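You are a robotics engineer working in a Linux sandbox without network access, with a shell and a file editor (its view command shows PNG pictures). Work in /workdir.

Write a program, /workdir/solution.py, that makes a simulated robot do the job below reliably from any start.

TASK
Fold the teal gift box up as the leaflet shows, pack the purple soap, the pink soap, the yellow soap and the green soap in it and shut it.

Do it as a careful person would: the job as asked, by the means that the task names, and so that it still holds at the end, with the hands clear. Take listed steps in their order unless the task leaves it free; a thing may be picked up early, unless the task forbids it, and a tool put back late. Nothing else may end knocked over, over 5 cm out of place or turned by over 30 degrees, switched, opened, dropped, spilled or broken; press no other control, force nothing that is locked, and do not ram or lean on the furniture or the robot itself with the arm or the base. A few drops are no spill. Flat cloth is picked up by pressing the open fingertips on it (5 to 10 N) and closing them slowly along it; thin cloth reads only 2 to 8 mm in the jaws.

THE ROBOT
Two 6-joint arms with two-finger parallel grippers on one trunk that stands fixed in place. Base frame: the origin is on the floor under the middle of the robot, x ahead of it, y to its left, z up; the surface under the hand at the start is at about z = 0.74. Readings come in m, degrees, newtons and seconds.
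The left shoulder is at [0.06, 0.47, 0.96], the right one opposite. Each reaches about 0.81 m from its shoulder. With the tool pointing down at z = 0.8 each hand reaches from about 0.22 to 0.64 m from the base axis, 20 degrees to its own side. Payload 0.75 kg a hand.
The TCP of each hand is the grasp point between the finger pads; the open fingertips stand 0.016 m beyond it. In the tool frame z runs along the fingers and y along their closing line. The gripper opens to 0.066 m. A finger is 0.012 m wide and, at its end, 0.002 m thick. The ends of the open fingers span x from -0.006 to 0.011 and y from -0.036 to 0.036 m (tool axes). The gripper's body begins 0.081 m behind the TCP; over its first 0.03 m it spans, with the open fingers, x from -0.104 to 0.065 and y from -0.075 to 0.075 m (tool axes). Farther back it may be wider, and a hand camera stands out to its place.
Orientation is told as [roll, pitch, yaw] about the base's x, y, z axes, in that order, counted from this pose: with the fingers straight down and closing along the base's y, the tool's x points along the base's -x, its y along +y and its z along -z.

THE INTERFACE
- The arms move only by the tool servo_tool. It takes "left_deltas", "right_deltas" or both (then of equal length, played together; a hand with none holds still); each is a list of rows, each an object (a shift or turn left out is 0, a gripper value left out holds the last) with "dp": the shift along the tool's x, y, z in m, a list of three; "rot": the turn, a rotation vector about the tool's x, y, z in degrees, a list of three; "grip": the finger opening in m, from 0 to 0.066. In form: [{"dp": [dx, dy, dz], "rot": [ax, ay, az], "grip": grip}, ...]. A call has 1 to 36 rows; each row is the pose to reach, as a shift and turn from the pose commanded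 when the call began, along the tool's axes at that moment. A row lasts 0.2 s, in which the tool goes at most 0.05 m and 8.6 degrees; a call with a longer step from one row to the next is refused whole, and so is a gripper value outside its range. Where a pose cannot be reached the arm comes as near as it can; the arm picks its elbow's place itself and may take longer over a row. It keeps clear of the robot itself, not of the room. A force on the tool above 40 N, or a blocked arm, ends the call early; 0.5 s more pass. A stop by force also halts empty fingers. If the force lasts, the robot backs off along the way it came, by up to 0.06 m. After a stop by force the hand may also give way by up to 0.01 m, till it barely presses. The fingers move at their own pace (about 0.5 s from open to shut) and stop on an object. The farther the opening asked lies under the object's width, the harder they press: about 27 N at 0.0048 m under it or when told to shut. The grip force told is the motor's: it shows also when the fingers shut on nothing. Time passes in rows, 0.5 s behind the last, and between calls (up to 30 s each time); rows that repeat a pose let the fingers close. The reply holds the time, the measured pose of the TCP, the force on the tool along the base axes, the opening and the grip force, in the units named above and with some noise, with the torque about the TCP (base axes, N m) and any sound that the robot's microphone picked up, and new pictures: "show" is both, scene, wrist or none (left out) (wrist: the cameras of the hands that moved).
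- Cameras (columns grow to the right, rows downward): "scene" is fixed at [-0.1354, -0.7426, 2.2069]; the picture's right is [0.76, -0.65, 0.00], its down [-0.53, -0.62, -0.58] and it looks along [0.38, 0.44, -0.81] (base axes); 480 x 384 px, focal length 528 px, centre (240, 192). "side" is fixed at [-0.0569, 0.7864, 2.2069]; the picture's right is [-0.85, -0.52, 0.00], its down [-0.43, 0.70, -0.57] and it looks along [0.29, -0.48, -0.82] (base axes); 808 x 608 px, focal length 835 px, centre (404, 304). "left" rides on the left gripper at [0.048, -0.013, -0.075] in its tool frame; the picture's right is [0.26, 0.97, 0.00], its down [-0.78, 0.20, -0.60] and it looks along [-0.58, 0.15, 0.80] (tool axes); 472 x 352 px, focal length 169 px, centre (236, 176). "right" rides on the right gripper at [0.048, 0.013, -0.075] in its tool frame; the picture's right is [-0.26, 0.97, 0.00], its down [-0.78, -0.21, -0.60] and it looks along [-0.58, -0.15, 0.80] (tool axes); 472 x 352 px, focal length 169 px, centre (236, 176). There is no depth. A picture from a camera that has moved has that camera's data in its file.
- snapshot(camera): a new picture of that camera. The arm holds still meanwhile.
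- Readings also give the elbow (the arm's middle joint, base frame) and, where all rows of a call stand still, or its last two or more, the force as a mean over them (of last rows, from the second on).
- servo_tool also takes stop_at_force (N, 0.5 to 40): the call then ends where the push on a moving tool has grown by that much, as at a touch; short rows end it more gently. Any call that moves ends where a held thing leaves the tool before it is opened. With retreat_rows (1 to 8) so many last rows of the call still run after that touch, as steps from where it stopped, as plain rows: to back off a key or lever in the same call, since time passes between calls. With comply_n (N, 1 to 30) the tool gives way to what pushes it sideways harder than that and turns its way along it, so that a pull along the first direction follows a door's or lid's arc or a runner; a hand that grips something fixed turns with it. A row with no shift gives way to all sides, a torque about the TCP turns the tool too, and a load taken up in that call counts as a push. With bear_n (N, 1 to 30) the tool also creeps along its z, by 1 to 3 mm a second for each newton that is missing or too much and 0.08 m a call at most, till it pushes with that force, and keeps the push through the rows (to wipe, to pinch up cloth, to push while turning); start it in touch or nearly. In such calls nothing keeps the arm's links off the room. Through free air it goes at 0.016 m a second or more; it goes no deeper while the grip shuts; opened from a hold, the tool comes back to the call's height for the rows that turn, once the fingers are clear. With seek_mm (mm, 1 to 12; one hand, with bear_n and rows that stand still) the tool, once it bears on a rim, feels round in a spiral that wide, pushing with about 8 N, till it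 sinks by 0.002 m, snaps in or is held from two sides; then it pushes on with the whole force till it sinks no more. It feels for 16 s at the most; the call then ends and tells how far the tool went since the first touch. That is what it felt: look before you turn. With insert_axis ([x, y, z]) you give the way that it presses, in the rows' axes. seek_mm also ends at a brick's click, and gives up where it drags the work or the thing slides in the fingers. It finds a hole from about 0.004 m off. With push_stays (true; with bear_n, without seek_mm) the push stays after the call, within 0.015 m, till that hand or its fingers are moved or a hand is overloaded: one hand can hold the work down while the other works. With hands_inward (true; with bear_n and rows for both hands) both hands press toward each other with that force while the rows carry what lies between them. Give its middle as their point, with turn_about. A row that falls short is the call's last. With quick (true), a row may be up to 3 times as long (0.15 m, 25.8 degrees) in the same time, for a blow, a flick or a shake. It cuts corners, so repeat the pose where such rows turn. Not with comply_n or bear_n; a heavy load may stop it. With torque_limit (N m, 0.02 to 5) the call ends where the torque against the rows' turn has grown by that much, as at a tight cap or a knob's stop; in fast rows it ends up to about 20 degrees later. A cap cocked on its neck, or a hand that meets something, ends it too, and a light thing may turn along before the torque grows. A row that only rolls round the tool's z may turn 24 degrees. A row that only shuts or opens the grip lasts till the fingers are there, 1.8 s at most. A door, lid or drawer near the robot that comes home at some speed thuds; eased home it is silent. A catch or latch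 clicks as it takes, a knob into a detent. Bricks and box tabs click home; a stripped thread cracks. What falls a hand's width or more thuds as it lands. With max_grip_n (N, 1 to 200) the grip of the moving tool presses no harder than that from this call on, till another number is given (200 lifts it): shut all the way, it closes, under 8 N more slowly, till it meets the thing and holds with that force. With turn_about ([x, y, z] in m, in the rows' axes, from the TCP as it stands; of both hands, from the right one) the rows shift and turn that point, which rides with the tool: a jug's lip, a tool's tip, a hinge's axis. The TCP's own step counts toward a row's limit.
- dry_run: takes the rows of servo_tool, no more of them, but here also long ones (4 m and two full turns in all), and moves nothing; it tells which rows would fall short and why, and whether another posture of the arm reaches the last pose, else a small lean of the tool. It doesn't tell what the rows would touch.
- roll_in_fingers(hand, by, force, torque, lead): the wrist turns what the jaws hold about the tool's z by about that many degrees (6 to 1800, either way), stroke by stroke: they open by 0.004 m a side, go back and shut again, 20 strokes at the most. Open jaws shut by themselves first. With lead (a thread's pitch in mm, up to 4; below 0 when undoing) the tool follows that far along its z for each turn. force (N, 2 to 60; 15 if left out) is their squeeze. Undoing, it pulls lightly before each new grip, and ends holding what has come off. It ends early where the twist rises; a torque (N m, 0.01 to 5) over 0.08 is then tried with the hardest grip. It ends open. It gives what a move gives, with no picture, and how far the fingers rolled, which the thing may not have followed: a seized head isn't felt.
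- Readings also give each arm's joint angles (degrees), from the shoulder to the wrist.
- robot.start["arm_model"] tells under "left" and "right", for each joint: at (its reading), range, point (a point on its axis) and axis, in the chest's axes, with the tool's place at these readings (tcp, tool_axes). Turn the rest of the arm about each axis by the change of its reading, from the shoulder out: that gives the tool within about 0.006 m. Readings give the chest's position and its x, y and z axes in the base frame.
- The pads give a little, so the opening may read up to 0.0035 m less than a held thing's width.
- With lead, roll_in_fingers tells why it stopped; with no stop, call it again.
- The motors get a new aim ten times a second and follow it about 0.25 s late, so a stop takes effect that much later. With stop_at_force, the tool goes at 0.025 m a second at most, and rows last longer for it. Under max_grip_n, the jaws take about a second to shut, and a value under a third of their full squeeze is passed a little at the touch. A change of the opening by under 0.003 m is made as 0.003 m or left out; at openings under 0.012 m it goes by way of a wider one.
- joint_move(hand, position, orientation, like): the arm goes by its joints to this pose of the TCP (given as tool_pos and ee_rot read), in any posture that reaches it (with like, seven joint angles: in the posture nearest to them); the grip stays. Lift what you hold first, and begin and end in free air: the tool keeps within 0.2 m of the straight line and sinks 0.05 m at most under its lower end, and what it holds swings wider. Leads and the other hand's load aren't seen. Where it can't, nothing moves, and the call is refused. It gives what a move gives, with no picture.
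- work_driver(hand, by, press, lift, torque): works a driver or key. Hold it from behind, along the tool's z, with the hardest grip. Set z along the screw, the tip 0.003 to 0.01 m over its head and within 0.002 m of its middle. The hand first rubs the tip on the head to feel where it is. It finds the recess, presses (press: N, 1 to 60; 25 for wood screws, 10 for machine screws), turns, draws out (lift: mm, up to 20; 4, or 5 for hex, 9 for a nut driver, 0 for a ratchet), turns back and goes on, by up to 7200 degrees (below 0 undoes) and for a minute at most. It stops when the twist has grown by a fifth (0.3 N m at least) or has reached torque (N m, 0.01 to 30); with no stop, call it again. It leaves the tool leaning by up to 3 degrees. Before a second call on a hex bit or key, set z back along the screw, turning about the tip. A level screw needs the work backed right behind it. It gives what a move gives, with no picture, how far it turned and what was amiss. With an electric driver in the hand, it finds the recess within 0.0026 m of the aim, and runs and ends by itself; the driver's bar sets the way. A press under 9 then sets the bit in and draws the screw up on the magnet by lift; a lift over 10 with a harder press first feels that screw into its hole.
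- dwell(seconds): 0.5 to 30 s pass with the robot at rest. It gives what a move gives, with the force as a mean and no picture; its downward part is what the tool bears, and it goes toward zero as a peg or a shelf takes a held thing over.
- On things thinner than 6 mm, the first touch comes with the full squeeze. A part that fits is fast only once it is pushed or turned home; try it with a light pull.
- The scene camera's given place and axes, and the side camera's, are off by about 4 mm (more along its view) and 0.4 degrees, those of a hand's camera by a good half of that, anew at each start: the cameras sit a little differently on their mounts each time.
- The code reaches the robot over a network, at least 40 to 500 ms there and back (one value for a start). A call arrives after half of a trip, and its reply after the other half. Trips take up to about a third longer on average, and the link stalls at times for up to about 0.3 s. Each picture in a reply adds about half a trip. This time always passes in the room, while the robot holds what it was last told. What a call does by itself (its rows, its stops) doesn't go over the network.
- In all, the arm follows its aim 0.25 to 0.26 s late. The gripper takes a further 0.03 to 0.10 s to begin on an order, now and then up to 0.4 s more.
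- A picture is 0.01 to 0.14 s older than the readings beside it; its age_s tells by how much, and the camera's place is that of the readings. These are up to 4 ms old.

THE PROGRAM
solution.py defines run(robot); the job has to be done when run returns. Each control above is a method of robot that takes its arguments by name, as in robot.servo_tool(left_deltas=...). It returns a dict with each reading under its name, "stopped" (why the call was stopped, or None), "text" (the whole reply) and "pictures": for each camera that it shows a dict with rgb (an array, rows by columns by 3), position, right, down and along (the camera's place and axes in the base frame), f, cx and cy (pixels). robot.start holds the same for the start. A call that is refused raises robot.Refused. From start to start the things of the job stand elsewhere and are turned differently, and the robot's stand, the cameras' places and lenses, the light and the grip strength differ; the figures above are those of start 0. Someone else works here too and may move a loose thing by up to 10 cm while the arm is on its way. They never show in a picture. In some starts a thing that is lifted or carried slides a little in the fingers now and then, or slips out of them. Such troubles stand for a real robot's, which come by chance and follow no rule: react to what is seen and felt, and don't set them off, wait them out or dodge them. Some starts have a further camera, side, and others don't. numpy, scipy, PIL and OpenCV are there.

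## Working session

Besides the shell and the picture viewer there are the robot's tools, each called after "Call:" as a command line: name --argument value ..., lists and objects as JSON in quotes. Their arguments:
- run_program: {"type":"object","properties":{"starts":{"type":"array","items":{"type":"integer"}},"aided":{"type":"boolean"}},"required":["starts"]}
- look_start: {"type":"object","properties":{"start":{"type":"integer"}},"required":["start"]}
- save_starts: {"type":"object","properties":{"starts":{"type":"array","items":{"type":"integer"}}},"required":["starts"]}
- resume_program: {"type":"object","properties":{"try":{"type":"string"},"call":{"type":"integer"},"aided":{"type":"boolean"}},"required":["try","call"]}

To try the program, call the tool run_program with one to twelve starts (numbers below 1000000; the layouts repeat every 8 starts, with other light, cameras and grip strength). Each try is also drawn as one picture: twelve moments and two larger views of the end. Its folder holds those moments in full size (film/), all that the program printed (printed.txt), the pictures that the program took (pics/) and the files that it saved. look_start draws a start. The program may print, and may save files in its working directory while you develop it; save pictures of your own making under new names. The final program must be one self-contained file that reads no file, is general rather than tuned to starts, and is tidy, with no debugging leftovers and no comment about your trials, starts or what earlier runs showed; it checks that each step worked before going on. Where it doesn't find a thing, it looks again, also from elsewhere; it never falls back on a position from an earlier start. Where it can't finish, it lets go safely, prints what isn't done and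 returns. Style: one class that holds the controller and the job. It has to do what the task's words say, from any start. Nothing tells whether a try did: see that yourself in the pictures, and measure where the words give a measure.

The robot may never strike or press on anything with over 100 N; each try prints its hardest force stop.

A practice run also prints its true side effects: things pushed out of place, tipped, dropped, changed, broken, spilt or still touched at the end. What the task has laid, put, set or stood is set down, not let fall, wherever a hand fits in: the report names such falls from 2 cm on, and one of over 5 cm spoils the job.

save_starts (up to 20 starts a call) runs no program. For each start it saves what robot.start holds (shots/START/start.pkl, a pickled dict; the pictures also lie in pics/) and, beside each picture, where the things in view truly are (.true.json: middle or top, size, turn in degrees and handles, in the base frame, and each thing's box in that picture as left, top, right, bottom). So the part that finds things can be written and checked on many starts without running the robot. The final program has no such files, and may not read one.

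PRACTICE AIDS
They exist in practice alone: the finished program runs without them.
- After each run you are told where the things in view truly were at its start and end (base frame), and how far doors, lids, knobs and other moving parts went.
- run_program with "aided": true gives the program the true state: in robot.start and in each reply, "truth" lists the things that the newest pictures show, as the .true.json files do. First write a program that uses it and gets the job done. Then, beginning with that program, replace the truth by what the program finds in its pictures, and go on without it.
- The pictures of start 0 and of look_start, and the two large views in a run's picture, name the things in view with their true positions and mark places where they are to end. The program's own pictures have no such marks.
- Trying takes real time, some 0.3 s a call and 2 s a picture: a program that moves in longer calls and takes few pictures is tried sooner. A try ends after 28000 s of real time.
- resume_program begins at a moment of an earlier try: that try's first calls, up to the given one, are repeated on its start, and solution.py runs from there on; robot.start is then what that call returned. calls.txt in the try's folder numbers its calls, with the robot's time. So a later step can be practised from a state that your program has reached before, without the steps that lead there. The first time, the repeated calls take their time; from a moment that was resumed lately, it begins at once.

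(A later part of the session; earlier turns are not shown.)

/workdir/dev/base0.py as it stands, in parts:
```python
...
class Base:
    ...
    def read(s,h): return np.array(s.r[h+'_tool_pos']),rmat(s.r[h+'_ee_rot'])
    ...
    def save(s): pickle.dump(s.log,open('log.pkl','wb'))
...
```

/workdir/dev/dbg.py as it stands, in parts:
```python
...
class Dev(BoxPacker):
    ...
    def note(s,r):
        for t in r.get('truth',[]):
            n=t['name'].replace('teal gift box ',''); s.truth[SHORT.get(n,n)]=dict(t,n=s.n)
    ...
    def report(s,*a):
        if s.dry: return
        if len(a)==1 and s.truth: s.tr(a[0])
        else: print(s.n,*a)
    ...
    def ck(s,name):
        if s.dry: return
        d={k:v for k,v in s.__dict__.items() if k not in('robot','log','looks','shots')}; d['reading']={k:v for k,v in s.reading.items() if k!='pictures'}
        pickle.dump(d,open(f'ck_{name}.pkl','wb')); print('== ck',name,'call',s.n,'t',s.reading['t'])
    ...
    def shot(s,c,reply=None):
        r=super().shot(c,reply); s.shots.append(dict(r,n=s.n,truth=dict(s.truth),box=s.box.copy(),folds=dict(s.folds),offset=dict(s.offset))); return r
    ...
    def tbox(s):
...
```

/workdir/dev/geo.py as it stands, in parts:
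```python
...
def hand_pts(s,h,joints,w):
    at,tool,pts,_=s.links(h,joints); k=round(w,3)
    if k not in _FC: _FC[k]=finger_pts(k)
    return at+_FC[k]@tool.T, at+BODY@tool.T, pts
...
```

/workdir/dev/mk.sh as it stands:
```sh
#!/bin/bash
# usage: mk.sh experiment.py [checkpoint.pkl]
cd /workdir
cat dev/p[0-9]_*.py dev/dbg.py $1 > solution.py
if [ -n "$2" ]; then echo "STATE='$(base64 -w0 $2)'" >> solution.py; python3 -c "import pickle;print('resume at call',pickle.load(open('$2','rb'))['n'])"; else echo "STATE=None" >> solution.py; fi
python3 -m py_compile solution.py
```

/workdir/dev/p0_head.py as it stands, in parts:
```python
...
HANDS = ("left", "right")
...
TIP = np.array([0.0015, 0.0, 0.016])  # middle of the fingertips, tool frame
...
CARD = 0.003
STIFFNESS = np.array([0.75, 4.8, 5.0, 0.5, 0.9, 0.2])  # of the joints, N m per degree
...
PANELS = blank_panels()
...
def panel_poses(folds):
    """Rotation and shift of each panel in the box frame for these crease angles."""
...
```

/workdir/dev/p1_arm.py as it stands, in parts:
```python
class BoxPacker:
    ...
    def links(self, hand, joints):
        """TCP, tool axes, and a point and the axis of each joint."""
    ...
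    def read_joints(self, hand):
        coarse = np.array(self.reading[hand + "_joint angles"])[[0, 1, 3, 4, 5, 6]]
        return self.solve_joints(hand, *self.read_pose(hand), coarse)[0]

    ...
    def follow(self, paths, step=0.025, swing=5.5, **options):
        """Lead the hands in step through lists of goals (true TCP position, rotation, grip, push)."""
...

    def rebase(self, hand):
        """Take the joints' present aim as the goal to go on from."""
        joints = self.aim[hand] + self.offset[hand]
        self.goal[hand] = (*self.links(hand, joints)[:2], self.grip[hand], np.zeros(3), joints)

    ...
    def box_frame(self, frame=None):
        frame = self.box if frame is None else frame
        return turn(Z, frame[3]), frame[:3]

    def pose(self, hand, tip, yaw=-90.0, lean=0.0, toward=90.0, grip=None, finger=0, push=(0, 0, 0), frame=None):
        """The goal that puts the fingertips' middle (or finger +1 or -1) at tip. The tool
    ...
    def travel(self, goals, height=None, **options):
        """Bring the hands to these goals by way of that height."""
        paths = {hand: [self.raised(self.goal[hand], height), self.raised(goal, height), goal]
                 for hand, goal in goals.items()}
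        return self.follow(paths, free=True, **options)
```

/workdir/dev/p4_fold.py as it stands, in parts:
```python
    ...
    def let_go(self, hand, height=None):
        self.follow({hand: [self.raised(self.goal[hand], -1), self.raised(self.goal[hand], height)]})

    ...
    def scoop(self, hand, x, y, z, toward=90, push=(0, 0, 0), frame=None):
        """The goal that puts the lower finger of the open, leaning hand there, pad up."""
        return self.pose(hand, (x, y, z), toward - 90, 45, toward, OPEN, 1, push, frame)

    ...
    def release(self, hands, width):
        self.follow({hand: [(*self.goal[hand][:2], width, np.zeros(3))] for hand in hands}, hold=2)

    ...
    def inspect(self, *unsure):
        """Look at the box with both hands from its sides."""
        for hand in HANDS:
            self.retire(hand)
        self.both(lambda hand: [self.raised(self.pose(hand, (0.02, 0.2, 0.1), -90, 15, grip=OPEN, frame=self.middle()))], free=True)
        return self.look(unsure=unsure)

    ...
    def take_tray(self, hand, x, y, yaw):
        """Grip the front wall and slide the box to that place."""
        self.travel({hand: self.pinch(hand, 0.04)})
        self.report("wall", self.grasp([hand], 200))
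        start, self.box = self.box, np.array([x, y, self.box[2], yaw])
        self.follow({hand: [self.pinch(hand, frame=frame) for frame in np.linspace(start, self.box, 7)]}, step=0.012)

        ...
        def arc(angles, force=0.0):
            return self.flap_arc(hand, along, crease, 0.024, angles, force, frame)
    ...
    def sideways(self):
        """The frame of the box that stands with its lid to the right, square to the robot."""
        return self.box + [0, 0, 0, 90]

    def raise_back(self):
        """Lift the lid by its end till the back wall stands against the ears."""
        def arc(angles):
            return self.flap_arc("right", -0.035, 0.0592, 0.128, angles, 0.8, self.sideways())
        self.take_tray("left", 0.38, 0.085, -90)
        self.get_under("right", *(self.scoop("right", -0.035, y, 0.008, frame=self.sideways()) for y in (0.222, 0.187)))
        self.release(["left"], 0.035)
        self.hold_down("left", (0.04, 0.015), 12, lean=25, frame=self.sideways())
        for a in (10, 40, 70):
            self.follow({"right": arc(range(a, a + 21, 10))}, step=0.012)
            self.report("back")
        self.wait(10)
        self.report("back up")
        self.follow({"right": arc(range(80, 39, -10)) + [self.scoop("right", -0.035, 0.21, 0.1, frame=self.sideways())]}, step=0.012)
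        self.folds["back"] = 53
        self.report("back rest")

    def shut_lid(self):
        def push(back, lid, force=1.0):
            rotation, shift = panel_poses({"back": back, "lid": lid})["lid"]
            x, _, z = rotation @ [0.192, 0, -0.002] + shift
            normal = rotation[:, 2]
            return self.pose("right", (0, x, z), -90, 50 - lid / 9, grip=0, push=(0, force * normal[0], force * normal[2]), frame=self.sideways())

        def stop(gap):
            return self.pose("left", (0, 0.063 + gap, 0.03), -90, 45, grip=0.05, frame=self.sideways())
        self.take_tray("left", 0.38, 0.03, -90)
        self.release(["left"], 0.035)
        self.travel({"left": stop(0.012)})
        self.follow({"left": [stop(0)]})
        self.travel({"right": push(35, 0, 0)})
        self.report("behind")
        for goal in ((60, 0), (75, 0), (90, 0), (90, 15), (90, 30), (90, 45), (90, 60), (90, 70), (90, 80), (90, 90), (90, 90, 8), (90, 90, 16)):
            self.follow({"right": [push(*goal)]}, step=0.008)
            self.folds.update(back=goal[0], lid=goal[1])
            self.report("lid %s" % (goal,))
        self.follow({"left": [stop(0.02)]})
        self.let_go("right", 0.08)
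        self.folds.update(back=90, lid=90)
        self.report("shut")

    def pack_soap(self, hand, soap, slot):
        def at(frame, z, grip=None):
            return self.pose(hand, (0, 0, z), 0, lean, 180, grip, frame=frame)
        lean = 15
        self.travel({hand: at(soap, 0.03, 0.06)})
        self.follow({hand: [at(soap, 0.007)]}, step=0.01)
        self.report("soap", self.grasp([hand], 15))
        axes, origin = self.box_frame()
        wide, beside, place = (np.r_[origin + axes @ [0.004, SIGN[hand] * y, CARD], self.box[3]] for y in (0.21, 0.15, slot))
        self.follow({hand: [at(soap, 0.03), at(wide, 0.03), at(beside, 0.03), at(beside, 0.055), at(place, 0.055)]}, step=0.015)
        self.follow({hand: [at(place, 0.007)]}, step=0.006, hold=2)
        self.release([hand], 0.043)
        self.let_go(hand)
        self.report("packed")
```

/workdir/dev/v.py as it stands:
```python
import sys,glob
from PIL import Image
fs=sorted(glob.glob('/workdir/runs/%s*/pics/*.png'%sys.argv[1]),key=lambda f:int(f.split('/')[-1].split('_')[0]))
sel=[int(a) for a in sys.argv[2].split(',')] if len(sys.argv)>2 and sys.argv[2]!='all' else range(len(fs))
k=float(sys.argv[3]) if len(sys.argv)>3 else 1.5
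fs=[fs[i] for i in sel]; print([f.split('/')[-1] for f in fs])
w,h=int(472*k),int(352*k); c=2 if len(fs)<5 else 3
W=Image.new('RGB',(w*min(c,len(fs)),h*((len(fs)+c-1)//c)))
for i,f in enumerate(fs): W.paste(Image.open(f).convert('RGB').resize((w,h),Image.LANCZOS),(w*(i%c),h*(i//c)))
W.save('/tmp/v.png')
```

View /workdir/runs/048_start5/film.png

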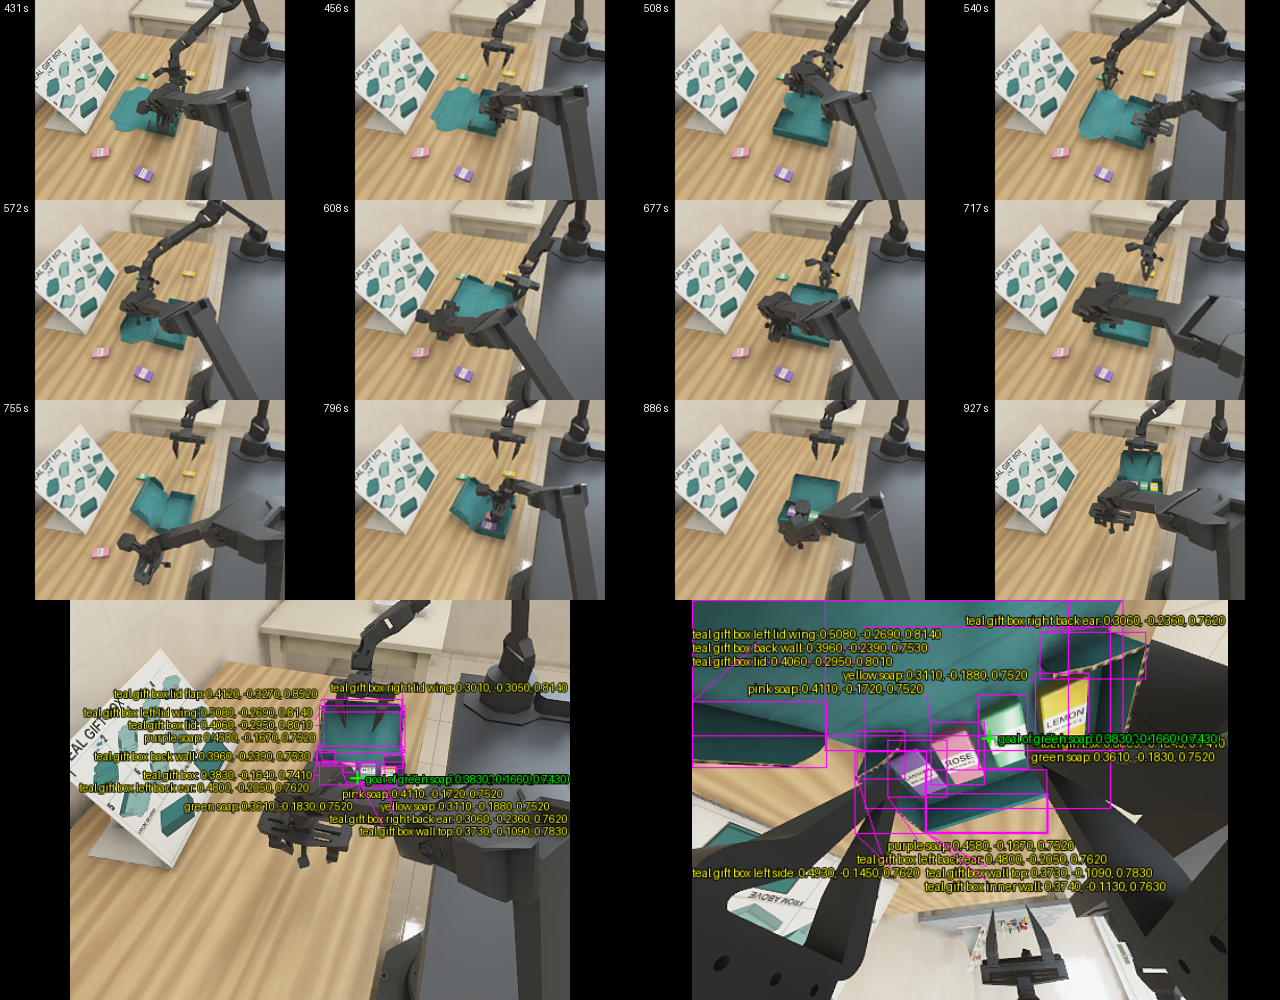

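```bash
cd /workdir; python3 - <<'E'
p='dev/p4_fold.py'; t=open(p).read()
a=t.index('    def shut_lid'); b=t.index('    def pack_soap')
t=t[:a]+'''    def shut_lid(self):
        def push(back, lid, force=1.0, away=0.0):
            rotation, shift = panel_poses({"back": back, "lid": lid})["lid"]
            x, _, z = rotation @ [0.19, 0, -0.005] + shift
            normal = rotation[:, 2]
            return self.pose("right", (0, x + away, z), -90, 50 - lid / 9, grip=0,
                             push=(0, force * normal[0], force * normal[2]), frame=self.sideways())

        def stop(gap):
            return self.pose("left", (0, 0.066 + gap, 0.028), -90, 45, grip=0.05, frame=self.sideways())
        self.take_tray("left", 0.38, 0.03, -90)
        self.release(["left"], 0.035)
        self.travel({"left": stop(0.012)})
        self.follow({"left": [stop(0)]})
        rest = self.folds["back"]
        self.travel({"right": push(rest, 0, 0, 0.04)})
        self.report("behind")
        for goal in ((rest, 0), (65, 8), (88, 10), (90, 30), (90, 45), (90, 60), (90, 70), (90, 80), (90, 90), (90, 92, 8), (90, 92, 16)):
            self.follow({"right": [push(*goal)]}, step=0.008)
            self.folds.update(back=goal[0], lid=goal[1])
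            self.report("lid %s" % (goal,))
        self.follow({"left": [stop(0.02)]})
        self.let_go("right", 0.08)
        self.folds.update(back=90, lid=90)
        self.report("shut")

'''+t[b:]
t=t.replace('''        for a in (10, 40, 70):
            self.follow({"right": arc(range(a, a + 21, 10))}, step=0.012)
            self.report("back")
''','''        self.follow({"right": arc(range(10, 101, 10))}, step=0.012)
''').replace("arc(range(80, 39, -10)) + [self.scoop(\"right\", -0.035","arc(range(90, 39, -10)) + [self.scoop(\"right\", -0.035")
open(p,'w').write(t)
E
cat > dev/e20.py <<'E'
def main(s):
    s.shut_lid(); s.inspect('lid'); s.ck('shut'); s.shot('scene')
E
dev/mk.sh dev/e20.py runs/048_start5/ck_packed.pkl; python3 dev/dry.py
```

```text
resume at call 264
dry: calls 288 time 60
```

Call:
resume_program --try "048_start5" --call 264 --aided true

```text
start 5: the program ran to its end; ended at 910 s after 17 calls; force stops 1, the hardest at 40 N; side effects: gift front is still touched; gift lid is still touched; picture: runs/049_start5/film.png
truly, at the start (base frame, m): teal gift box middle [0.403, 0.03, 0.741], turned -87.0 degrees; purple soap middle [0.4, 0.305, 0.749], turned -98.0 degrees; teal gift box inside top [0.404, 0.03, 0.743], turned -87.0 degrees; pink soap middle [0.583, 0.272, 0.749], turned -66.0 degrees; yellow soap middle [0.308, -0.215, 0.749], turned -73.0 degrees; green soap middle [0.587, -0.198, 0.749], turned -85.0 degrees; teal gift box right front ear middle [0.329, -0.106, 0.741], turned to 0.0 degrees (shut 90.0, open 0.0); teal gift box right side middle [0.41, -0.102, 0.741], turned to 0.0 degrees (shut 90.0, open 0.0); teal gift box left side middle [0.395, 0.162, 0.741], turned to 0.0 degrees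 (shut 90.0, open 0.0); teal gift box left front ear middle [0.314, 0.157, 0.741], turned to 0.0 degrees (shut 90.0, open 0.0); teal gift box front wall middle [0.323, 0.025, 0.741], turned to -0.0 degrees (shut 90.0, open 0.0); teal gift box wall top middle [0.299, 0.024, 0.741], turned to -0.0 degrees (shut 90.0, open 0.0); teal gift box left back ear middle [0.474, 0.166, 0.741], turned to 0.0 degrees (shut 90.0, open 0.0); teal gift box right back ear middle [0.489, -0.097, 0.741], turned to 0.0 degrees (shut 90.0, open 0.0); teal gift box inner wall middle [0.276, 0.023, 0.741], turned to -0.0 degrees (shut 90.0, open 0.0); teal gift box back wall middle [0.482, 0.034, 0.741], turned to -0.0 degrees (shut 90.0, open 0.0)
truly, at the end (base frame, m): teal gift box middle [0.401, 0.046, 0.741], turned -178.0 degrees; purple soap middle [0.477, 0.031, 0.752], turned -177.0 degrees; teal gift box inside top [0.401, 0.044, 0.743], turned -178.0 degrees; pink soap middle [0.429, 0.032, 0.752], turned 179.0 degrees; yellow soap middle [0.329, 0.032, 0.752], turned -178.0 degrees; green soap middle [0.379, 0.032, 0.752], turned -178.0 degrees; teal gift box wall top middle [0.4, 0.102, 0.783], turned to 83.1 degrees (shut 90.0, open 0.0); teal gift box front wall middle [0.4, 0.105, 0.762], turned to 89.3 degrees (shut 90.0, open 0.0); teal gift box inner wall middle [0.4, 0.098, 0.763], turned to 95.9 degrees (shut 90.0, open 0.0); teal gift box lid middle [0.402, 0.039, 0.8], turned to 70.8 degrees (shut 90.0, open 0.0); teal gift box lid flap middle [0.4, 0.095, 0.801], turned to 91.6 degrees (shut 90.0, open 0.0); teal gift box back wall middle [0.403, -0.013, 0.762], turned to 90.9 degrees (shut 90.0, open 0.0); teal gift box right lid wing middle [0.296, 0.043,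 0.786], turned to 95.4 degrees (shut 90.0, open 0.0); teal gift box left lid wing middle [0.506, 0.049, 0.786], turned to 99.8 degrees (shut 90.0, open 0.0); teal gift box right back ear middle [0.314, -0.01, 0.762], turned to 96.8 degrees (shut 90.0, open 0.0); teal gift box right side middle [0.289, 0.043, 0.762], turned to 88.5 degrees (shut 90.0, open 0.0)
truly, parts that move: teal gift box right front ear turns from 90 (shut) to 0 (open) degrees: 0 at the start, 0 to 0 on the way, 0 at the end; teal gift box right side turns from 90 (shut) to 0 (open) degrees: 0 at the start, 0 to 89.6 on the way, 88.5 at the end; teal gift box left side turns from 90 (shut) to 0 (open) degrees: 0 at the start, 0 to 89.6 on the way, 88.6 at the end; teal gift box left front ear turns from 90 (shut) to 0 (open) degrees: 0 at the start, 0 to 0 on the way, 0 at the end; teal gift box front wall turns from 90 (shut) to 0 (open) degrees: -0 at the start, -0 to 90.4 on the way, 89.3 at the end; teal gift box wall top turns from 90 (shut) to 0 (open) degrees: -0 at the start, -0 to 86.7 on the way, 83.1 at the end; teal gift box left back ear turns from 90 (shut) to 0 (open) degrees: 0 at the start, 0 to 88.9 on the way, 85.7 at the end; teal gift box right back ear turns from 90 (shut) to 0 (open) degrees: 0 at the start, 0 to 97 on the way, 96.8 at the end
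266 wall [0.0081]
271 behind | inner=97 | ([0.386, 0.036, 0.741], -89.0, 0) | err L [-1  0 -1] R [-1 -1 -3] Ft -0.1 0.2
272 lid (np.float64(42.26252027568148), 0) |  | ([0.39, 0.039, 0.741], -88.0, 0) | err L [ 2  3 -1] R [ 5 -4  3] Ft -0.9 -1.7
273 lid (65, 8) | back=67 lid=3 | ([0.39, 0.038, 0.741], -89.0, 0) | err L [ 1  2 -1] R [0 0 1] Ft -0.5 -0.5
274 lid (88, 10) | back=89 lid=6 | ([0.39, 0.038, 0.741], -89.0, 0) | err L [ 1  1 -1] R [0 0 0] Ft -0.5 -0.4
275 lid (90, 30) | back=91 lid=24 rbe=90 | ([0.39, 0.038, 0.742], -89.0, 0) | err L [ 1  1 -1] R [ 3 -3 -1] Ft -0.5 -0.9
276 lid (90, 45) | lid=40 | ([0.39, 0.038, 0.741], -89.0, 0) | err L [ 2  1 -1] R [ 3 -2 -1] Ft -0.5 -0.5
277 lid (90, 60) | lid=56 | ([0.39, 0.038, 0.741], -89.0, 0) | err L [ 2  1 -2] R [ 3 -2  0] Ft -0.5 -0.5
278 lid (90, 70) | lid=68 | ([0.39, 0.038, 0.741], -89.0, 0) | err L [ 2  1 -1] R [ 3 -1 -1] Ft -0.5 -0.3
279 lid (90, 80) | lid=71 | ([0.395, 0.041, 0.741], -89.0, 0) | err L [ 5  5 -2] R [ 8 -1 10] Ft -1.3 -0.7
280 lid (90, 90) | rbe=94 | ([0.401, 0.046, 0.741], -88.0, 0) | err L [ 9  9 -2] R [13  1 25] Ft -2.4 -1.1
  > 281 stopped in row 5 (right hand): the force on the tool passed its limit at 40 N (the readings are from after the stop); the commanded pose is now the measured one
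ution.py", line 1046, in run
    try: main(s)
         ~~~~^^^
  File "solution.py", line 1050, in main
    s.shut_lid(); s.inspect('lid'); s.ck('shut'); s.shot('scene')
    ~~~~~~~~~~^^
  File "solution.py", line 937, in shut_lid
    self.follow({"right": [push(*goal)]}, step=0.008)
    ~~~~~~~~~~~^^^^^^^^^^^^^^^^^^^^^^^^^^^^^^^^^^^^^^
  File "solution.py", line 372, in follow
    return self.play(tracks, **options)
           ~~~~~~~~~^^^^^^^^^^^^^^^^^^^
  File "solution.py", line 996, in play
    return super().play(tracks,**k)
           ~~~~~~~~~~~~^^^^^^^^^^^^
  File "solution.py", line 313, in play
    raise Trouble("the arm was stopped: " + str(reply["stopped"] or "out of reach"))
<run_path>.Trouble: the arm was stopped: stopped in row 5 (right hand): the force on the tool passed its limit at 40 N (the readings are from after the stop); the commanded pose is now the measured one
```

```bash
cd /workdir; python3 - <<'E'
p='dev/p4_fold.py'; t=open(p).read()
a=t.index('    def shut_lid'); b=t.index('    def pack_soap')
t=t[:a]+'''    def shut_lid(self):
        def push(back, lid, force=1.0, away=0.0):
            rotation, shift = panel_poses({"back": back, "lid": lid})["lid"]
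            x, _, z = rotation @ [np.interp(lid, [10, 60, 78, 90], [0.19, 0.165, 0.165, 0.19]), 0, -0.005] + shift
            normal = rotation[:, 2]
            return self.pose("right", (0, x + away, z), -90, 50 - lid / 9, grip=0,
                             push=(0, force * normal[0], force * normal[2]), frame=self.sideways())

        def guide(gap, grip):
            return self.pose("left", (0, 0.0635 + gap, 0.025 + gap), 0, 45, 90, grip, 1, frame=self.sideways())

        def run(*goals):
            for goal in goals:
                self.follow({"right": [push(*goal)]}, step=0.008)
                self.folds.update(back=goal[0], lid=goal[1])
                self.report("lid %s" % np.round(goal))
        self.take_tray("left", 0.38, 0.03, -90)
        self.release(["left"], 0.035)
        self.travel({"left": guide(0.015, 0.05)})
        self.follow({"left": [guide(0, 0.05), guide(0, 0.024)]}, step=0.006)
        rest = self.folds["back"]
        self.travel({"right": push(rest - 5, 0, 0, 0.04)})
        self.report("behind")
        run((rest, 0), (65, 8), (88, 10), (90, 45), (90, 60), (90, 66), (90, 72), (90, 78, 2))
        self.follow({"left": [guide(0.04, 0.024)]})
        run((90, 84, 2), (90, 90, 2), (90, 92, 8), (90, 92, 16))
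        self.let_go("right", 0.08)
        self.folds.update(back=90, lid=90)
        self.report("shut")

'''+t[b:]
open(p,'w').write(t)
E
dev/mk.sh dev/e20.py runs/048_start5/ck_packed.pkl; python3 dev/dry.py
```

```text
resume at call 264
dry: calls 290 time 69
```

Call:
resume_program --try "048_start5" --call 264 --aided true

```text
start 5: the program ran to its end; ended at 935 s after 28 calls; force stops 0; side effects: none; picture: runs/050_start5/film.png
truly, at the start (base frame, m): teal gift box middle [0.403, 0.03, 0.741], turned -87.0 degrees; purple soap middle [0.4, 0.305, 0.749], turned -98.0 degrees; teal gift box inside top [0.404, 0.03, 0.743], turned -87.0 degrees; pink soap middle [0.583, 0.272, 0.749], turned -66.0 degrees; yellow soap middle [0.308, -0.215, 0.749], turned -73.0 degrees; green soap middle [0.587, -0.198, 0.749], turned -85.0 degrees; teal gift box right front ear middle [0.329, -0.106, 0.741], turned to 0.0 degrees (shut 90.0, open 0.0); teal gift box right side middle [0.41, -0.102, 0.741], turned to 0.0 degrees (shut 90.0, open 0.0); teal gift box left side middle [0.395, 0.162, 0.741], turned to 0.0 degrees (shut 90.0, open 0.0); teal gift box left front ear middle [0.314, 0.157, 0.741], turned to 0.0 degrees (shut 90.0, open 0.0); teal gift box front wall middle [0.323, 0.025, 0.741], turned to -0.0 degrees (shut 90.0, open 0.0); teal gift box wall top middle [0.299, 0.024, 0.741], turned to -0.0 degrees (shut 90.0, open 0.0); teal gift box left back ear middle [0.474, 0.166, 0.741], turned to 0.0 degrees (shut 90.0, open 0.0); teal gift box right back ear middle [0.489, -0.097, 0.741], turned to 0.0 degrees (shut 90.0, open 0.0); teal gift box inner wall middle [0.276, 0.023, 0.741], turned to -0.0 degrees (shut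 90.0, open 0.0); teal gift box back wall middle [0.482, 0.034, 0.741], turned to -0.0 degrees (shut 90.0, open 0.0)
truly, at the end (base frame, m): teal gift box middle [0.396, 0.078, 0.741], turned -178.0 degrees; purple soap middle [0.471, 0.066, 0.752], turned -177.0 degrees; teal gift box inside top [0.396, 0.076, 0.743], turned -178.0 degrees; pink soap middle [0.423, 0.068, 0.752], turned 179.0 degrees; yellow soap middle [0.323, 0.066, 0.752], turned -177.0 degrees; green soap middle [0.374, 0.067, 0.752], turned -177.0 degrees; teal gift box wall top middle [0.393, 0.134, 0.783], turned to 82.1 degrees (shut 90.0, open 0.0); teal gift box front wall middle [0.393, 0.137, 0.762], turned to 89.3 degrees (shut 90.0, open 0.0); teal gift box inner wall middle [0.394, 0.13, 0.763], turned to 96.8 degrees (shut 90.0, open 0.0); teal gift box lid flap middle [0.399, 0.012, 0.881], turned to 89.9 degrees (shut 90.0, open 0.0); teal gift box left side middle [0.508, 0.083, 0.762], turned to 88.6 degrees (shut 90.0, open 0.0); teal gift box lid middle [0.399, -0.005, 0.828], turned to 40.4 degrees (shut 90.0, open 0.0); teal gift box right side middle [0.284, 0.073, 0.762], turned to 88.5 degrees (shut 90.0, open 0.0); teal gift box left lid wing middle [0.503, 0.014, 0.83], turned to 99.8 degrees (shut 90.0, open 0.0); teal gift box back wall middle [0.399, 0.006, 0.758], turned to 51.1 degrees (shut 90.0, open 0.0); teal gift box left back ear middle [0.487, 0.024, 0.762], turned to 85.9 degrees (shut 90.0, open 0.0)
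truly, parts that move: teal gift box right front ear turns from 90 (shut) to 0 (open) degrees: 0 at the start, 0 to 0 on the way, 0 at the end; teal gift box right side turns from 90 (shut) to 0 (open) degrees: 0 at the start, 0 to 88.5 on the way, 88.5 at the end; teal gift box left side turns from 90 (shut) to 0 (open) degrees: 0 at the start, 0 to 88.6 on the way, 88.6 at the end; teal gift box left front ear turns from 90 (shut) to 0 (open) degrees: 0 at the start, 0 to 0 on the way, 0 at the end; teal gift box front wall turns from 90 (shut) to 0 (open) degrees: -0 at the start, -0 to 89.5 on the way, 89.3 at the end; teal gift box wall top turns from 90 (shut) to 0 (open) degrees: -0 at the start, -0 to 83.7 on the way, 82.1 at the end; teal gift box left back ear turns from 90 (shut) to 0 (open) degrees: 0 at the start, 0 to 90.9 on the way, 85.9 at the end; teal gift box right back ear turns from 90 (shut) to 0 (open) degrees: 0 at the start, 0 to 90.9 on the way, 86 at the end
266 wall [0.0081]
272 behind | inner=97 | ([0.387, 0.03, 0.741], -88.0, 0) | err L [-2 -1  0] R [-2  0 -2] Ft 0.4 0.3
273 lid [42.  0.] | back=47 | ([0.387, 0.03, 0.741], -88.0, 0) | err L [-2 -1 -1] R [-1  2  2] Ft 0.4 0.1
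274 lid [65  8] | back=70 lid=4 | ([0.387, 0.03, 0.742], -88.0, 0) | err L [-2 -1 -1] R [-1  0  1] Ft 0.4 -0.4
275 lid [88 10] | back=89 lid=6 | ([0.386, 0.037, 0.741], -90.0, 0) | err L [-2  0 -1] R [-1  0 -1] Ft 0.3 -0.3
276 lid [90 45] | lbe=90 lid=34 rbe=90 | ([0.387, 0.037, 0.749], -89.0, 8) | err L [ 0  3 -2] R [ 6 -5  0] Ft -0.5 -1.2
277 lid [90 60] | lid=49 | ([0.39, 0.041, 0.742], -88.0, 0) | err L [ 1  4 -2] R [ 9 -8 -2] Ft -0.7 -1.7
278 lid [90 66] | lid=57 | ([0.39, 0.041, 0.741], -88.0, 0) | err L [ 1  4 -2] R [10 -7 -1] Ft -0.7 -1.5
279 lid [90 72] | lid=60 | ([0.391, 0.042, 0.741], -88.0, 0) | err L [ 3  5 -3] R [11 -7  4] Ft -1.0 -1.5
280 lid [90 78  2] | lid=63 tuck=97 | ([0.393, 0.045, 0.741], -88.0, 0) | err L [ 5  8 -5] R [13 -5  8] Ft -1.6 -1.5
282 lid [90 84  2] | lid=71 tuck=90 | ([0.392, 0.06, 0.741], -87.0, 0) | err L [-3 -1 -1] R [10 -3  7] Ft 0.6 -1.0
283 lid [90 90  2] |  | ([0.395, 0.075, 0.741], -87.0, 0) | err L [-3  0 -1] R [13 -2 15] Ft 0.6 -1.1
284 lid [90 92  8] |  | ([0.395, 0.076, 0.741], -87.0, 0) | err L [-3  0 -1] R [13 -1 18] Ft 0.6 -0.9
285 lid [90 92 16] |  | ([0.395, 0.076, 0.741], -87.0, 0) | err L [-3  0 -1] R [13 -1 18] Ft 0.5 -0.6
286 shut | lid=68 | ([0.396, 0.078, 0.741], -88.0, 0) | err L [-3  0  0] R [3 2 0] Ft 0.5 0.2
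291 look lr n 385 moved [11.  32.4  1.3] err [  0.2 -10.1  -0.8] lid=-9~0(40.4) 0.5s
== ck shut call 291 t 932.4
```

```bash
cd /workdir; ls runs/050_start5/film; python3 - <<'E'
from PIL import Image
import glob
fs=sorted(glob.glob('/workdir/runs/050_start5/film/*'))
print([ (f.split('/')[-1],Image.open(f).size) for f in fs])
E
tail -30 runs/050_start5/calls.txt | cut -c1-60
```

```text
00_865s.png
01_865s.png
02_911s.png
03_911s.png
04_911s.png
05_911s.png
06_934s.png
07_934s.png
08_934s.png
09_934s.png
10_935s.png
11_935s.png
[('00_865s.png', (640, 400)), ('01_865s.png', (640, 400)), ('02_911s.png', (640, 400)), ('03_911s.png', (640, 400)), ('04_911s.png', (640, 400)), ('05_911s.png', (640, 400)), ('06_934s.png', (640, 400)), ('07_934s.png', (640, 400)), ('08_934s.png', (640, 400)), ('09_934s.png', (640, 400)), ('10_935s.png', (640, 400)), ('11_935s.png', (640, 400))]
263 864.9 s snapshot
264 865.4 s snapshot
265 869.7 s servo_tool
266 871.9 s servo_tool
267 876.9 s servo_tool
268 878.5 s servo_tool
269 886.6 s servo_tool
270 889.3 s servo_tool
271 891.8 s servo_tool
272 895.3 s servo_tool
273 897.6 s servo_tool
274 900.2 s servo_tool
275 902.7 s servo_tool
276 905.2 s servo_tool
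277 906.9 s servo_tool
278 908.1 s servo_tool
279 909.4 s servo_tool
280 910.8 s servo_tool
281 912.5 s servo_tool
282 914.0 s servo_tool
283 915.5 s servo_tool
284 917.1 s servo_tool
285 919.0 s servo_tool
286 922.1 s servo_tool
287 923.8 s servo_tool
288 927.7 s servo_tool
289 932.4 s servo_tool
290 932.8 s snapshot
291 933.3 s snapshot
292 934.4 s snapshot
```

View /workdir/runs/050_start5/film/02_911s.png

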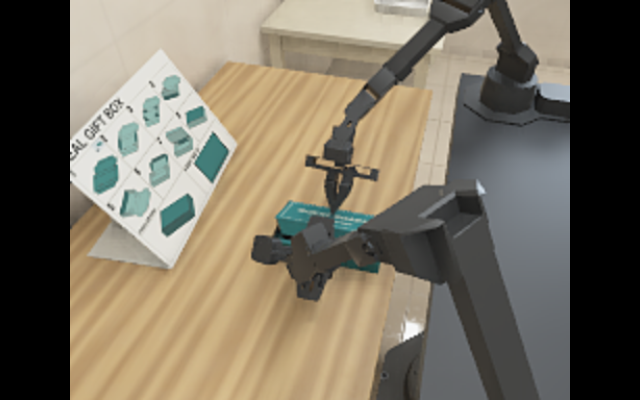

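```bash
cd /workdir; cat > dev/sec.py <<'E'
# side section (box x-z plane) of card and hands at logged calls: sec.py run n1,n2,.. [y0 y1]
import sys,glob,pickle
src=''.join(open(f).read() for f in sorted(glob.glob('/workdir/dev/p[0-9]_*.py')))+open('/workdir/dev/dbg.py').read(); exec(src); exec(open('/workdir/dev/geo.py').read())
from PIL import Image,ImageDraw
def load(run):
    d=pickle.load(open(glob.glob('/workdir/runs/%s*/log.pkl'%run)[0],'rb')); s=Dev.__new__(Dev); s.__dict__.update(d); s.truth={}; s.n=0; return s
def at(s,n):
    s.truth={}
    for l in s.log:
        if l['n']>n: break
        s.n=l['n']; s.note(l['r']); last=l
        if 'left_tool_pos' in l['r']: s.reading=l['r']
    s.folds={**last['folds'],**{k:t['now'] for k,t in s.truth.items() if 'now' in t and k in PANELS}}
    for k,t in s.truth.items():
        if 'now' in t and k not in PANELS: pass
    s.box=s.tbox()+(s.tdelta if s.tdelta is not None else 0)
if __name__=='__main__':
    s=load(sys.argv[1]); ns=[int(a) for a in sys.argv[2].split(',')]; ax=int(sys.argv[3]) if len(sys.argv)>3 else 0
    c0=float(sys.argv[4]) if len(sys.argv)>4 else 0; K=2400
    W=Image.new('RGB',(500*min(3,len(ns)),420*((len(ns)+2)//3)),'white'); D=ImageDraw.Draw(W)
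    for i,n in enumerate(ns):
        at(s,n); A,o=s.box_frame(); ox,oy=500*(i%3)+250,420*(i//3)+400
        def px(P): return [(ox+(p[ax]-c0)*K,oy-p[2]*K) for p in P]
        for h,col in zip(HANDS,('red','blue')):
            F,B,_=hand_pts(s,h,s.read_joints(h)+s.offset[h],s.reading[h+'_gripper_width'])
            for x,y in px((np.vstack([F,B])-o)@A):
                if abs(x-ox)<248 and oy-400<y: D.point((x,y),col)
        for k,(R,t) in panel_poses(s.folds).items():
            P=np.c_[np.array(PANELS[k][3]),np.full(len(PANELS[k][3]),CARD/2)]@R.T+t; q=[(min(max(x,ox-249),ox+249),max(y,oy-400)) for x,y in px(P)]; D.line(q+q[:1],'teal',1)
        D.text((ox-240,oy-395),str(n),'black')
    W.save('/tmp/v.png')
E
python3 dev/sec.py 050 275,277,278,279,280,282
```

```text
(no output)
```

View /tmp/v.png

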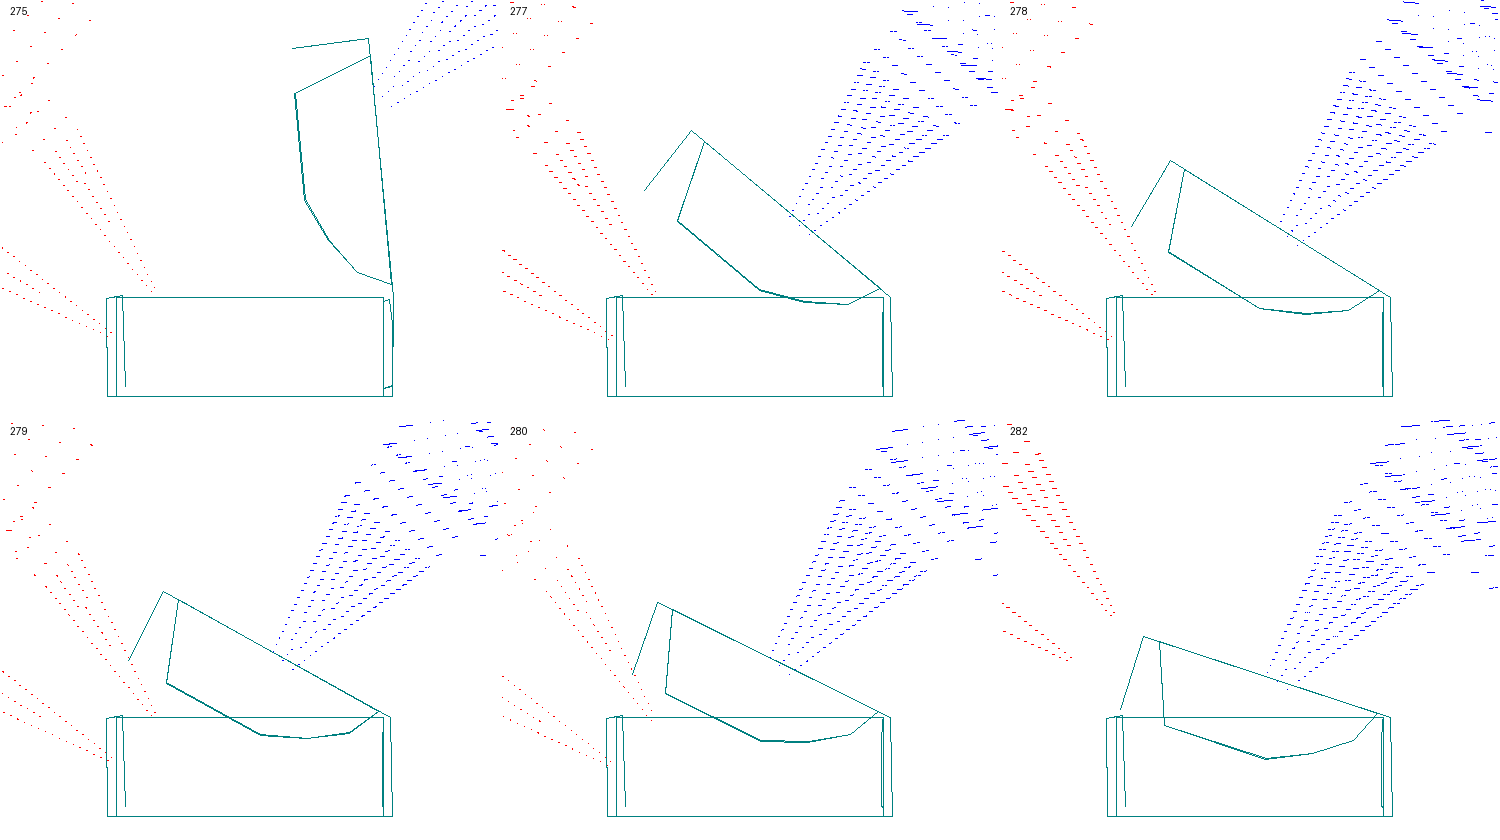

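```bash
cd /workdir; python3 - <<'E'
p='dev/p1_arm.py'; t=open(p).read()
t=t.replace('''    def rebase(self, hand):''','''    def steer(self, paths, limit, **options):
        """Follow the paths goal by goal, and push up to limit harder where a soft waist joint gave way."""
        extra = {hand: np.zeros(3) for hand in paths}
        for goals in zip(*paths.values()):
            self.follow({hand: [(*goal[:3], goal[3] + extra[hand])] for hand, goal in zip(paths, goals)}, **options)
            for hand in paths:
                at, tool, points, axes = self.links(hand, self.aim[hand])
                lever = np.cross(axes[0], at + tool @ TIP - points[0])
                force = extra[hand] + (self.aim[hand] - self.read_joints(hand))[0] * STIFFNESS[0] * lever / (lever @ lever)
                extra[hand] = force * min(1.0, limit / (np.linalg.norm(force) + 1e-9))
            self.report("steer")

    def rebase(self, hand):''')
open(p,'w').write(t)
p='dev/p4_fold.py'; t=open(p).read()
a=t.index('    def shut_lid'); b=t.index('    def pack_soap')
t=t[:a]+'''    def shut_lid(self):
        def push(back, lid, force=1.0, away=0.0):
            rotation, shift = panel_poses({"back": back, "lid": lid})["lid"]
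            x, _, z = rotation @ [np.interp(lid, [10, 45], [0.195, 0.183]), 0, -0.004] + shift
            normal = rotation[:, 2]
            return self.pose("right", (0, x + away, z), -90, 50 - lid / 9, grip=0,
                             push=(0, force * normal[0], force * normal[2]), frame=self.sideways())

        def guide(gap, grip=0.015):
            return self.pose("left", (0, 0.061 + 0.5 * gap, 0.034 + 0.87 * gap), 0, 30, 90, grip, 1, frame=self.sideways())
        self.take_tray("left", 0.36, 0.03, -90)
        self.release(["left"], 0.035)
        self.travel({"left": self.pose("left", (0, 0.071, 0.034), 0, 30, 90, 0.04, 1, frame=self.sideways())})
        self.follow({"left": [guide(0, 0.03), guide(0)]}, step=0.006)
        rest = self.folds["back"]
        self.travel({"right": push(rest - 5, 0, 0, 0.04)})
        self.follow({"right": [push(rest, 0), push(65, 8), push(88, 10)]}, step=0.008)
        goals = [push(*goal) for goal in ((90, 20), (90, 30), (90, 40), (90, 50), (88, 60, 2), (86, 67, 3), (86, 73, 3), (86, 78, 3), (86, 83, 3))]
        self.folds.update(back=90, lid=70)
        self.steer({"right": goals, "left": [guide(0)] * len(goals)}, 3, step=0.008)
        self.follow({"left": [guide(0.05)]})
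        for goal in ((90, 85, 2), (90, 90, 2), (90, 92, 8), (90, 92, 16)):
            self.follow({"right": [push(*goal)]}, step=0.008)
            self.report("press")
        self.let_go("right", 0.08)
        self.folds.update(back=90, lid=90)
        self.report("shut")

'''+t[b:]
open(p,'w').write(t)
E
dev/mk.sh dev/e20.py runs/048_start5/ck_packed.pkl; python3 dev/dry.py
```

```text
resume at call 264
dry: calls 292 time 72
```

Call:
resume_program --try "048_start5" --call 264 --aided true

```text
start 5: the program ran to its end; ended at 938 s after 30 calls; force stops 0; side effects: none; picture: runs/051_start5/film.png
truly, at the start (base frame, m): teal gift box middle [0.403, 0.03, 0.741], turned -87.0 degrees; purple soap middle [0.4, 0.305, 0.749], turned -98.0 degrees; teal gift box inside top [0.404, 0.03, 0.743], turned -87.0 degrees; pink soap middle [0.583, 0.272, 0.749], turned -66.0 degrees; yellow soap middle [0.308, -0.215, 0.749], turned -73.0 degrees; green soap middle [0.587, -0.198, 0.749], turned -85.0 degrees; teal gift box right front ear middle [0.329, -0.106, 0.741], turned to 0.0 degrees (shut 90.0, open 0.0); teal gift box right side middle [0.41, -0.102, 0.741], turned to 0.0 degrees (shut 90.0, open 0.0); teal gift box left side middle [0.395, 0.162, 0.741], turned to 0.0 degrees (shut 90.0, open 0.0); teal gift box left front ear middle [0.314, 0.157, 0.741], turned to 0.0 degrees (shut 90.0, open 0.0); teal gift box front wall middle [0.323, 0.025, 0.741], turned to -0.0 degrees (shut 90.0, open 0.0); teal gift box wall top middle [0.299, 0.024, 0.741], turned to -0.0 degrees (shut 90.0, open 0.0); teal gift box left back ear middle [0.474, 0.166, 0.741], turned to 0.0 degrees (shut 90.0, open 0.0); teal gift box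 right back ear middle [0.489, -0.097, 0.741], turned to 0.0 degrees (shut 90.0, open 0.0); teal gift box inner wall middle [0.276, 0.023, 0.741], turned to -0.0 degrees (shut 90.0, open 0.0); teal gift box back wall middle [0.482, 0.034, 0.741], turned to -0.0 degrees (shut 90.0, open 0.0)
truly, at the end (base frame, m): teal gift box middle [0.37, 0.036, 0.741], turned -179.0 degrees; purple soap middle [0.445, 0.023, 0.752], turned -178.0 degrees; teal gift box inside top [0.37, 0.035, 0.743], turned -179.0 degrees; pink soap middle [0.398, 0.025, 0.752], turned 178.0 degrees; yellow soap middle [0.297, 0.025, 0.752], turned -179.0 degrees; green soap middle [0.348, 0.025, 0.752], turned -179.0 degrees; teal gift box wall top middle [0.369, 0.092, 0.783], turned to 81.9 degrees (shut 90.0, open 0.0); teal gift box front wall middle [0.369, 0.096, 0.762], turned to 89.3 degrees (shut 90.0, open 0.0); teal gift box lid flap middle [0.371, 0.0, 0.872], turned to 91.6 degrees (shut 90.0, open 0.0); teal gift box left side middle [0.482, 0.039, 0.762], turned to 89.5 degrees (shut 90.0, open 0.0); teal gift box lid middle [0.372, -0.032, 0.826], turned to 54.8 degrees (shut 90.0, open 0.0); teal gift box right side middle [0.259, 0.034, 0.762], turned to 89.5 degrees (shut 90.0, open 0.0); teal gift box left lid wing middle [0.476, -0.015, 0.824], turned to 99.7 degrees (shut 90.0, open 0.0); teal gift box right lid wing middle [0.266, -0.019, 0.824], turned to 95.3 degrees (shut 90.0, open 0.0); teal gift box left back ear middle [0.46, -0.019, 0.762], turned to 86.3 degrees (shut 90.0, open 0.0); teal gift box back wall middle [0.372, -0.035, 0.758], turned to 52.3 degrees (shut 90.0, open 0.0)
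truly, parts that move: teal gift box right front ear turns from 90 (shut) to 0 (open) degrees: 0 at the start, 0 to 0 on the way, 0 at the end; teal gift box right side turns from 90 (shut) to 0 (open) degrees: 0 at the start, 0 to 89.5 on the way, 89.5 at the end; teal gift box left side turns from 90 (shut) to 0 (open) degrees: 0 at the start, 0 to 89.5 on the way, 89.5 at the end; teal gift box left front ear turns from 90 (shut) to 0 (open) degrees: 0 at the start, 0 to 0 on the way, 0 at the end; teal gift box front wall turns from 90 (shut) to 0 (open) degrees: -0 at the start, -0 to 89.5 on the way, 89.3 at the end; teal gift box wall top turns from 90 (shut) to 0 (open) degrees: -0 at the start, -0 to 83.6 on the way, 81.9 at the end; teal gift box left back ear turns from 90 (shut) to 0 (open) degrees: 0 at the start, 0 to 86.3 on the way, 86.3 at the end; teal gift box right back ear turns from 90 (shut) to 0 (open) degrees: 0 at the start, 0 to 90.1 on the way, 89.1 at the end
266 wall [0.0081]
274 steer | back=91 inner=97 lid=15 | ([0.369, 0.037, 0.742], -89.0, 1) | err L [1 2 0] R [ 3 -2 -1] Ft -0.4 -0.8
275 steer | lid=25 | ([0.369, 0.037, 0.742], -89.0, 1) | err L [1 2 0] R [ 2 -2  0] Ft -0.8 -1.1
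276 steer | lid=36 rbe=90 | ([0.369, 0.037, 0.741], -89.0, 0) | err L [0 2 0] R [1 0 1] Ft -1.1 -1.1
277 steer | lid=46 | ([0.369, 0.037, 0.741], -89.0, 0) | err L [0 1 0] R [0 1 1] Ft -1.2 -0.8
278 steer | lid=56 | ([0.368, 0.036, 0.741], -89.0, 0) | err L [-1  1 -1] R [-1  2  0] Ft -1.2 -0.5
279 steer | lid=60 tuck=98 | ([0.368, 0.036, 0.741], -89.0, 0) | err L [-2  1 -1] R [-1  2  1] Ft -1.1 -0.2
280 steer | lid=68 tuck=104 | ([0.369, 0.036, 0.741], -89.0, 0) | err L [-3  1 -1] R [0 1 0] Ft -0.9 0.4
281 steer | lid=74 tuck=107 | ([0.369, 0.036, 0.741], -89.0, 0) | err L [-3  1 -1] R [ 1  0 -1] Ft -0.7 0.6
282 steer | lid=80 | ([0.37, 0.036, 0.741], -89.0, 0) | err L [-3  1 -2] R [ 3 -1 -1] Ft -0.4 0.6
284 press | lid=87 tuck=93 | ([0.37, 0.036, 0.741], -89.0, 0) | err L [0 1 0] R [ 4 -3 -2] Ft -0.1 -0.5
285 press | lid=91 | ([0.37, 0.036, 0.741], -89.0, 0) | err L [0 1 0] R [ 4 -3  0] Ft -0.2 -0.3
286 press | lid=93 | ([0.37, 0.036, 0.741], -89.0, 0) | err L [0 1 0] R [ 5 -3  0] Ft -0.2 -0.2
287 press |  | ([0.37, 0.036, 0.741], -89.0, 0) | err L [0 1 0] R [ 4 -2  0] Ft -0.2 0.0
288 shut | back=84 lid=75 | ([0.37, 0.037, 0.741], -89.0, 0) | err L [-1  2  1] R [ 4 -1 -1] Ft -0.2 -0.1
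293 look lr n 338 moved [ 5.8 -5.7  0.9] err [ 0.4 -6.5  0. ] lid=17~1(54.8) 0.5s
== ck shut call 293 t 935.7
```

```bash
cd /workdir
ls -la pics /tmp/*.png | head -40; ls runs/001*/pics runs/002*/pics | head -40
```

```text
-rw-r--r-- 1 agent agent  486826 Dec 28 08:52 /tmp/a.png
-rw-r--r-- 1 agent agent 2073076 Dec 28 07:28 /tmp/b.png
-rw-r--r-- 1 agent agent 1247268 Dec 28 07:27 /tmp/rect.png
-rw-r--r-- 1 agent agent 2253768 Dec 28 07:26 /tmp/scenes.png
-rw-r--r-- 1 agent agent 2754155 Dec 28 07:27 /tmp/sides.png
-rw-r--r-- 1 agent agent   25976 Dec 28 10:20 /tmp/v.png

pics:
total 2676
drwxr-xr-x 2 agent agent    4096 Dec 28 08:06 .
drwxr-xr-x 8 agent agent    4096 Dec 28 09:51 ..
-rw-r--r-- 1 agent agent 2729711 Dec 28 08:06 top.png
runs/002_start2/pics:
000_left.json
000_left.png
000_right.json
000_right.png
000_scene.json
000_scene.png
000_side.json
000_side.png
002_right.json
002_right.png
003_right.json
003_right.png
004_right.json
004_right.png
006_right.json
006_right.png
007_right.json
007_right.png
007_scene.json
007_scene.png
008_right.json
008_right.png
008_scene.json
008_scene.png
009_right.json
009_right.png
009_scene.json
009_scene.pngls: cannot access 'runs/001*/pics': No such file or directory
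```

```bash
cd /workdir; ls runs | head -5; python3 dev/v.py 002 all 0.9; cat dev/e1.py | head -30
```

```text
002_start2
003_start5
004_start5
005_start5
006_start5
['000_scene.png', '000_left.png', '000_right.png', '000_side.png', '002_right.png', '003_right.png', '004_right.png', '006_right.png', '007_scene.png', '007_right.png', '008_scene.png', '008_right.png', '009_scene.png', '009_right.png']
def run(robot):
    s=Base(robot)
    b=s.things()['teal gift box']; c=np.array(b['centre']); B=rot(Z,b['yaw']+90)
    for h,g in (('left',1),('right',-1)):
        s.jm(h,[.33,g*.3,.95],rmat([0,0,0]),'home')
    for h,g in (('left',1),('right',-1)):
        for (x,y,z),yaw,tilt,roll in (((0,.13,.12),0,0,0),((0,.13,.06),-90,0,0),((0,.15,.05),-90,30,0),((-.05,.15,.04),-90,45,0),((.05,.13,.05),-45,30,0),((0,.05,.05),-45,20,0),
                                 ((.1,.1,.06),-45,40,0),((-.1,.1,.06),-45,0,0),((-.1,.05,.06),0,0,-30),((0,.1,.06),0,0,-40),((0,.1,.08),0,25,0),((-.05,.1,.08),45,0,0),((0,.13,.08),-135,0,0),((0,.13,.12),0,0,0)):
            R=B@rot(Z,g*yaw)@rot(X,g*roll)@rot(Y,-tilt)@R0
            s.go({h:[(c+B@[x,g*y,z],R,.066)]},show='wrist',hold=2,tag='cal')
            p,Rr=s.read(h)
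            print(h[0],np.round(1000*(p-s.cmd[h][0]),1),np.round(Rot.from_matrix(Rr@R.T).as_rotvec(degrees=True),1))
        for yaw,tilt in((-90,0),(-90,40)):
            R=B@rot(Z,g*yaw)@rot(Y,-tilt)@R0
            p=c+B@[0,g*.08,.04]
            s.go({h:[(p,R,0)]},hold=3)
            zs=[]
            for z in np.arange(.026,.004,-.002):
                s.go({h:[(c+B@[0,g*.08,z],R,0)]},hold=1,tag='touch')
                zs.append((round(1000*z),round(1000*(s.read(h)[0][2]-c[2]),1),s.r[h+'_contact_force'][2]))
            print(zs)
            s.snap(h,'touched')
            s.go({h:[(p,R,0)]})
        s.go({h:[(np.array([.33,g*.3,.95]),rmat([0,0,0]),.066)]})
    s.snap('scene');s.snap('side')
    s.save()
```

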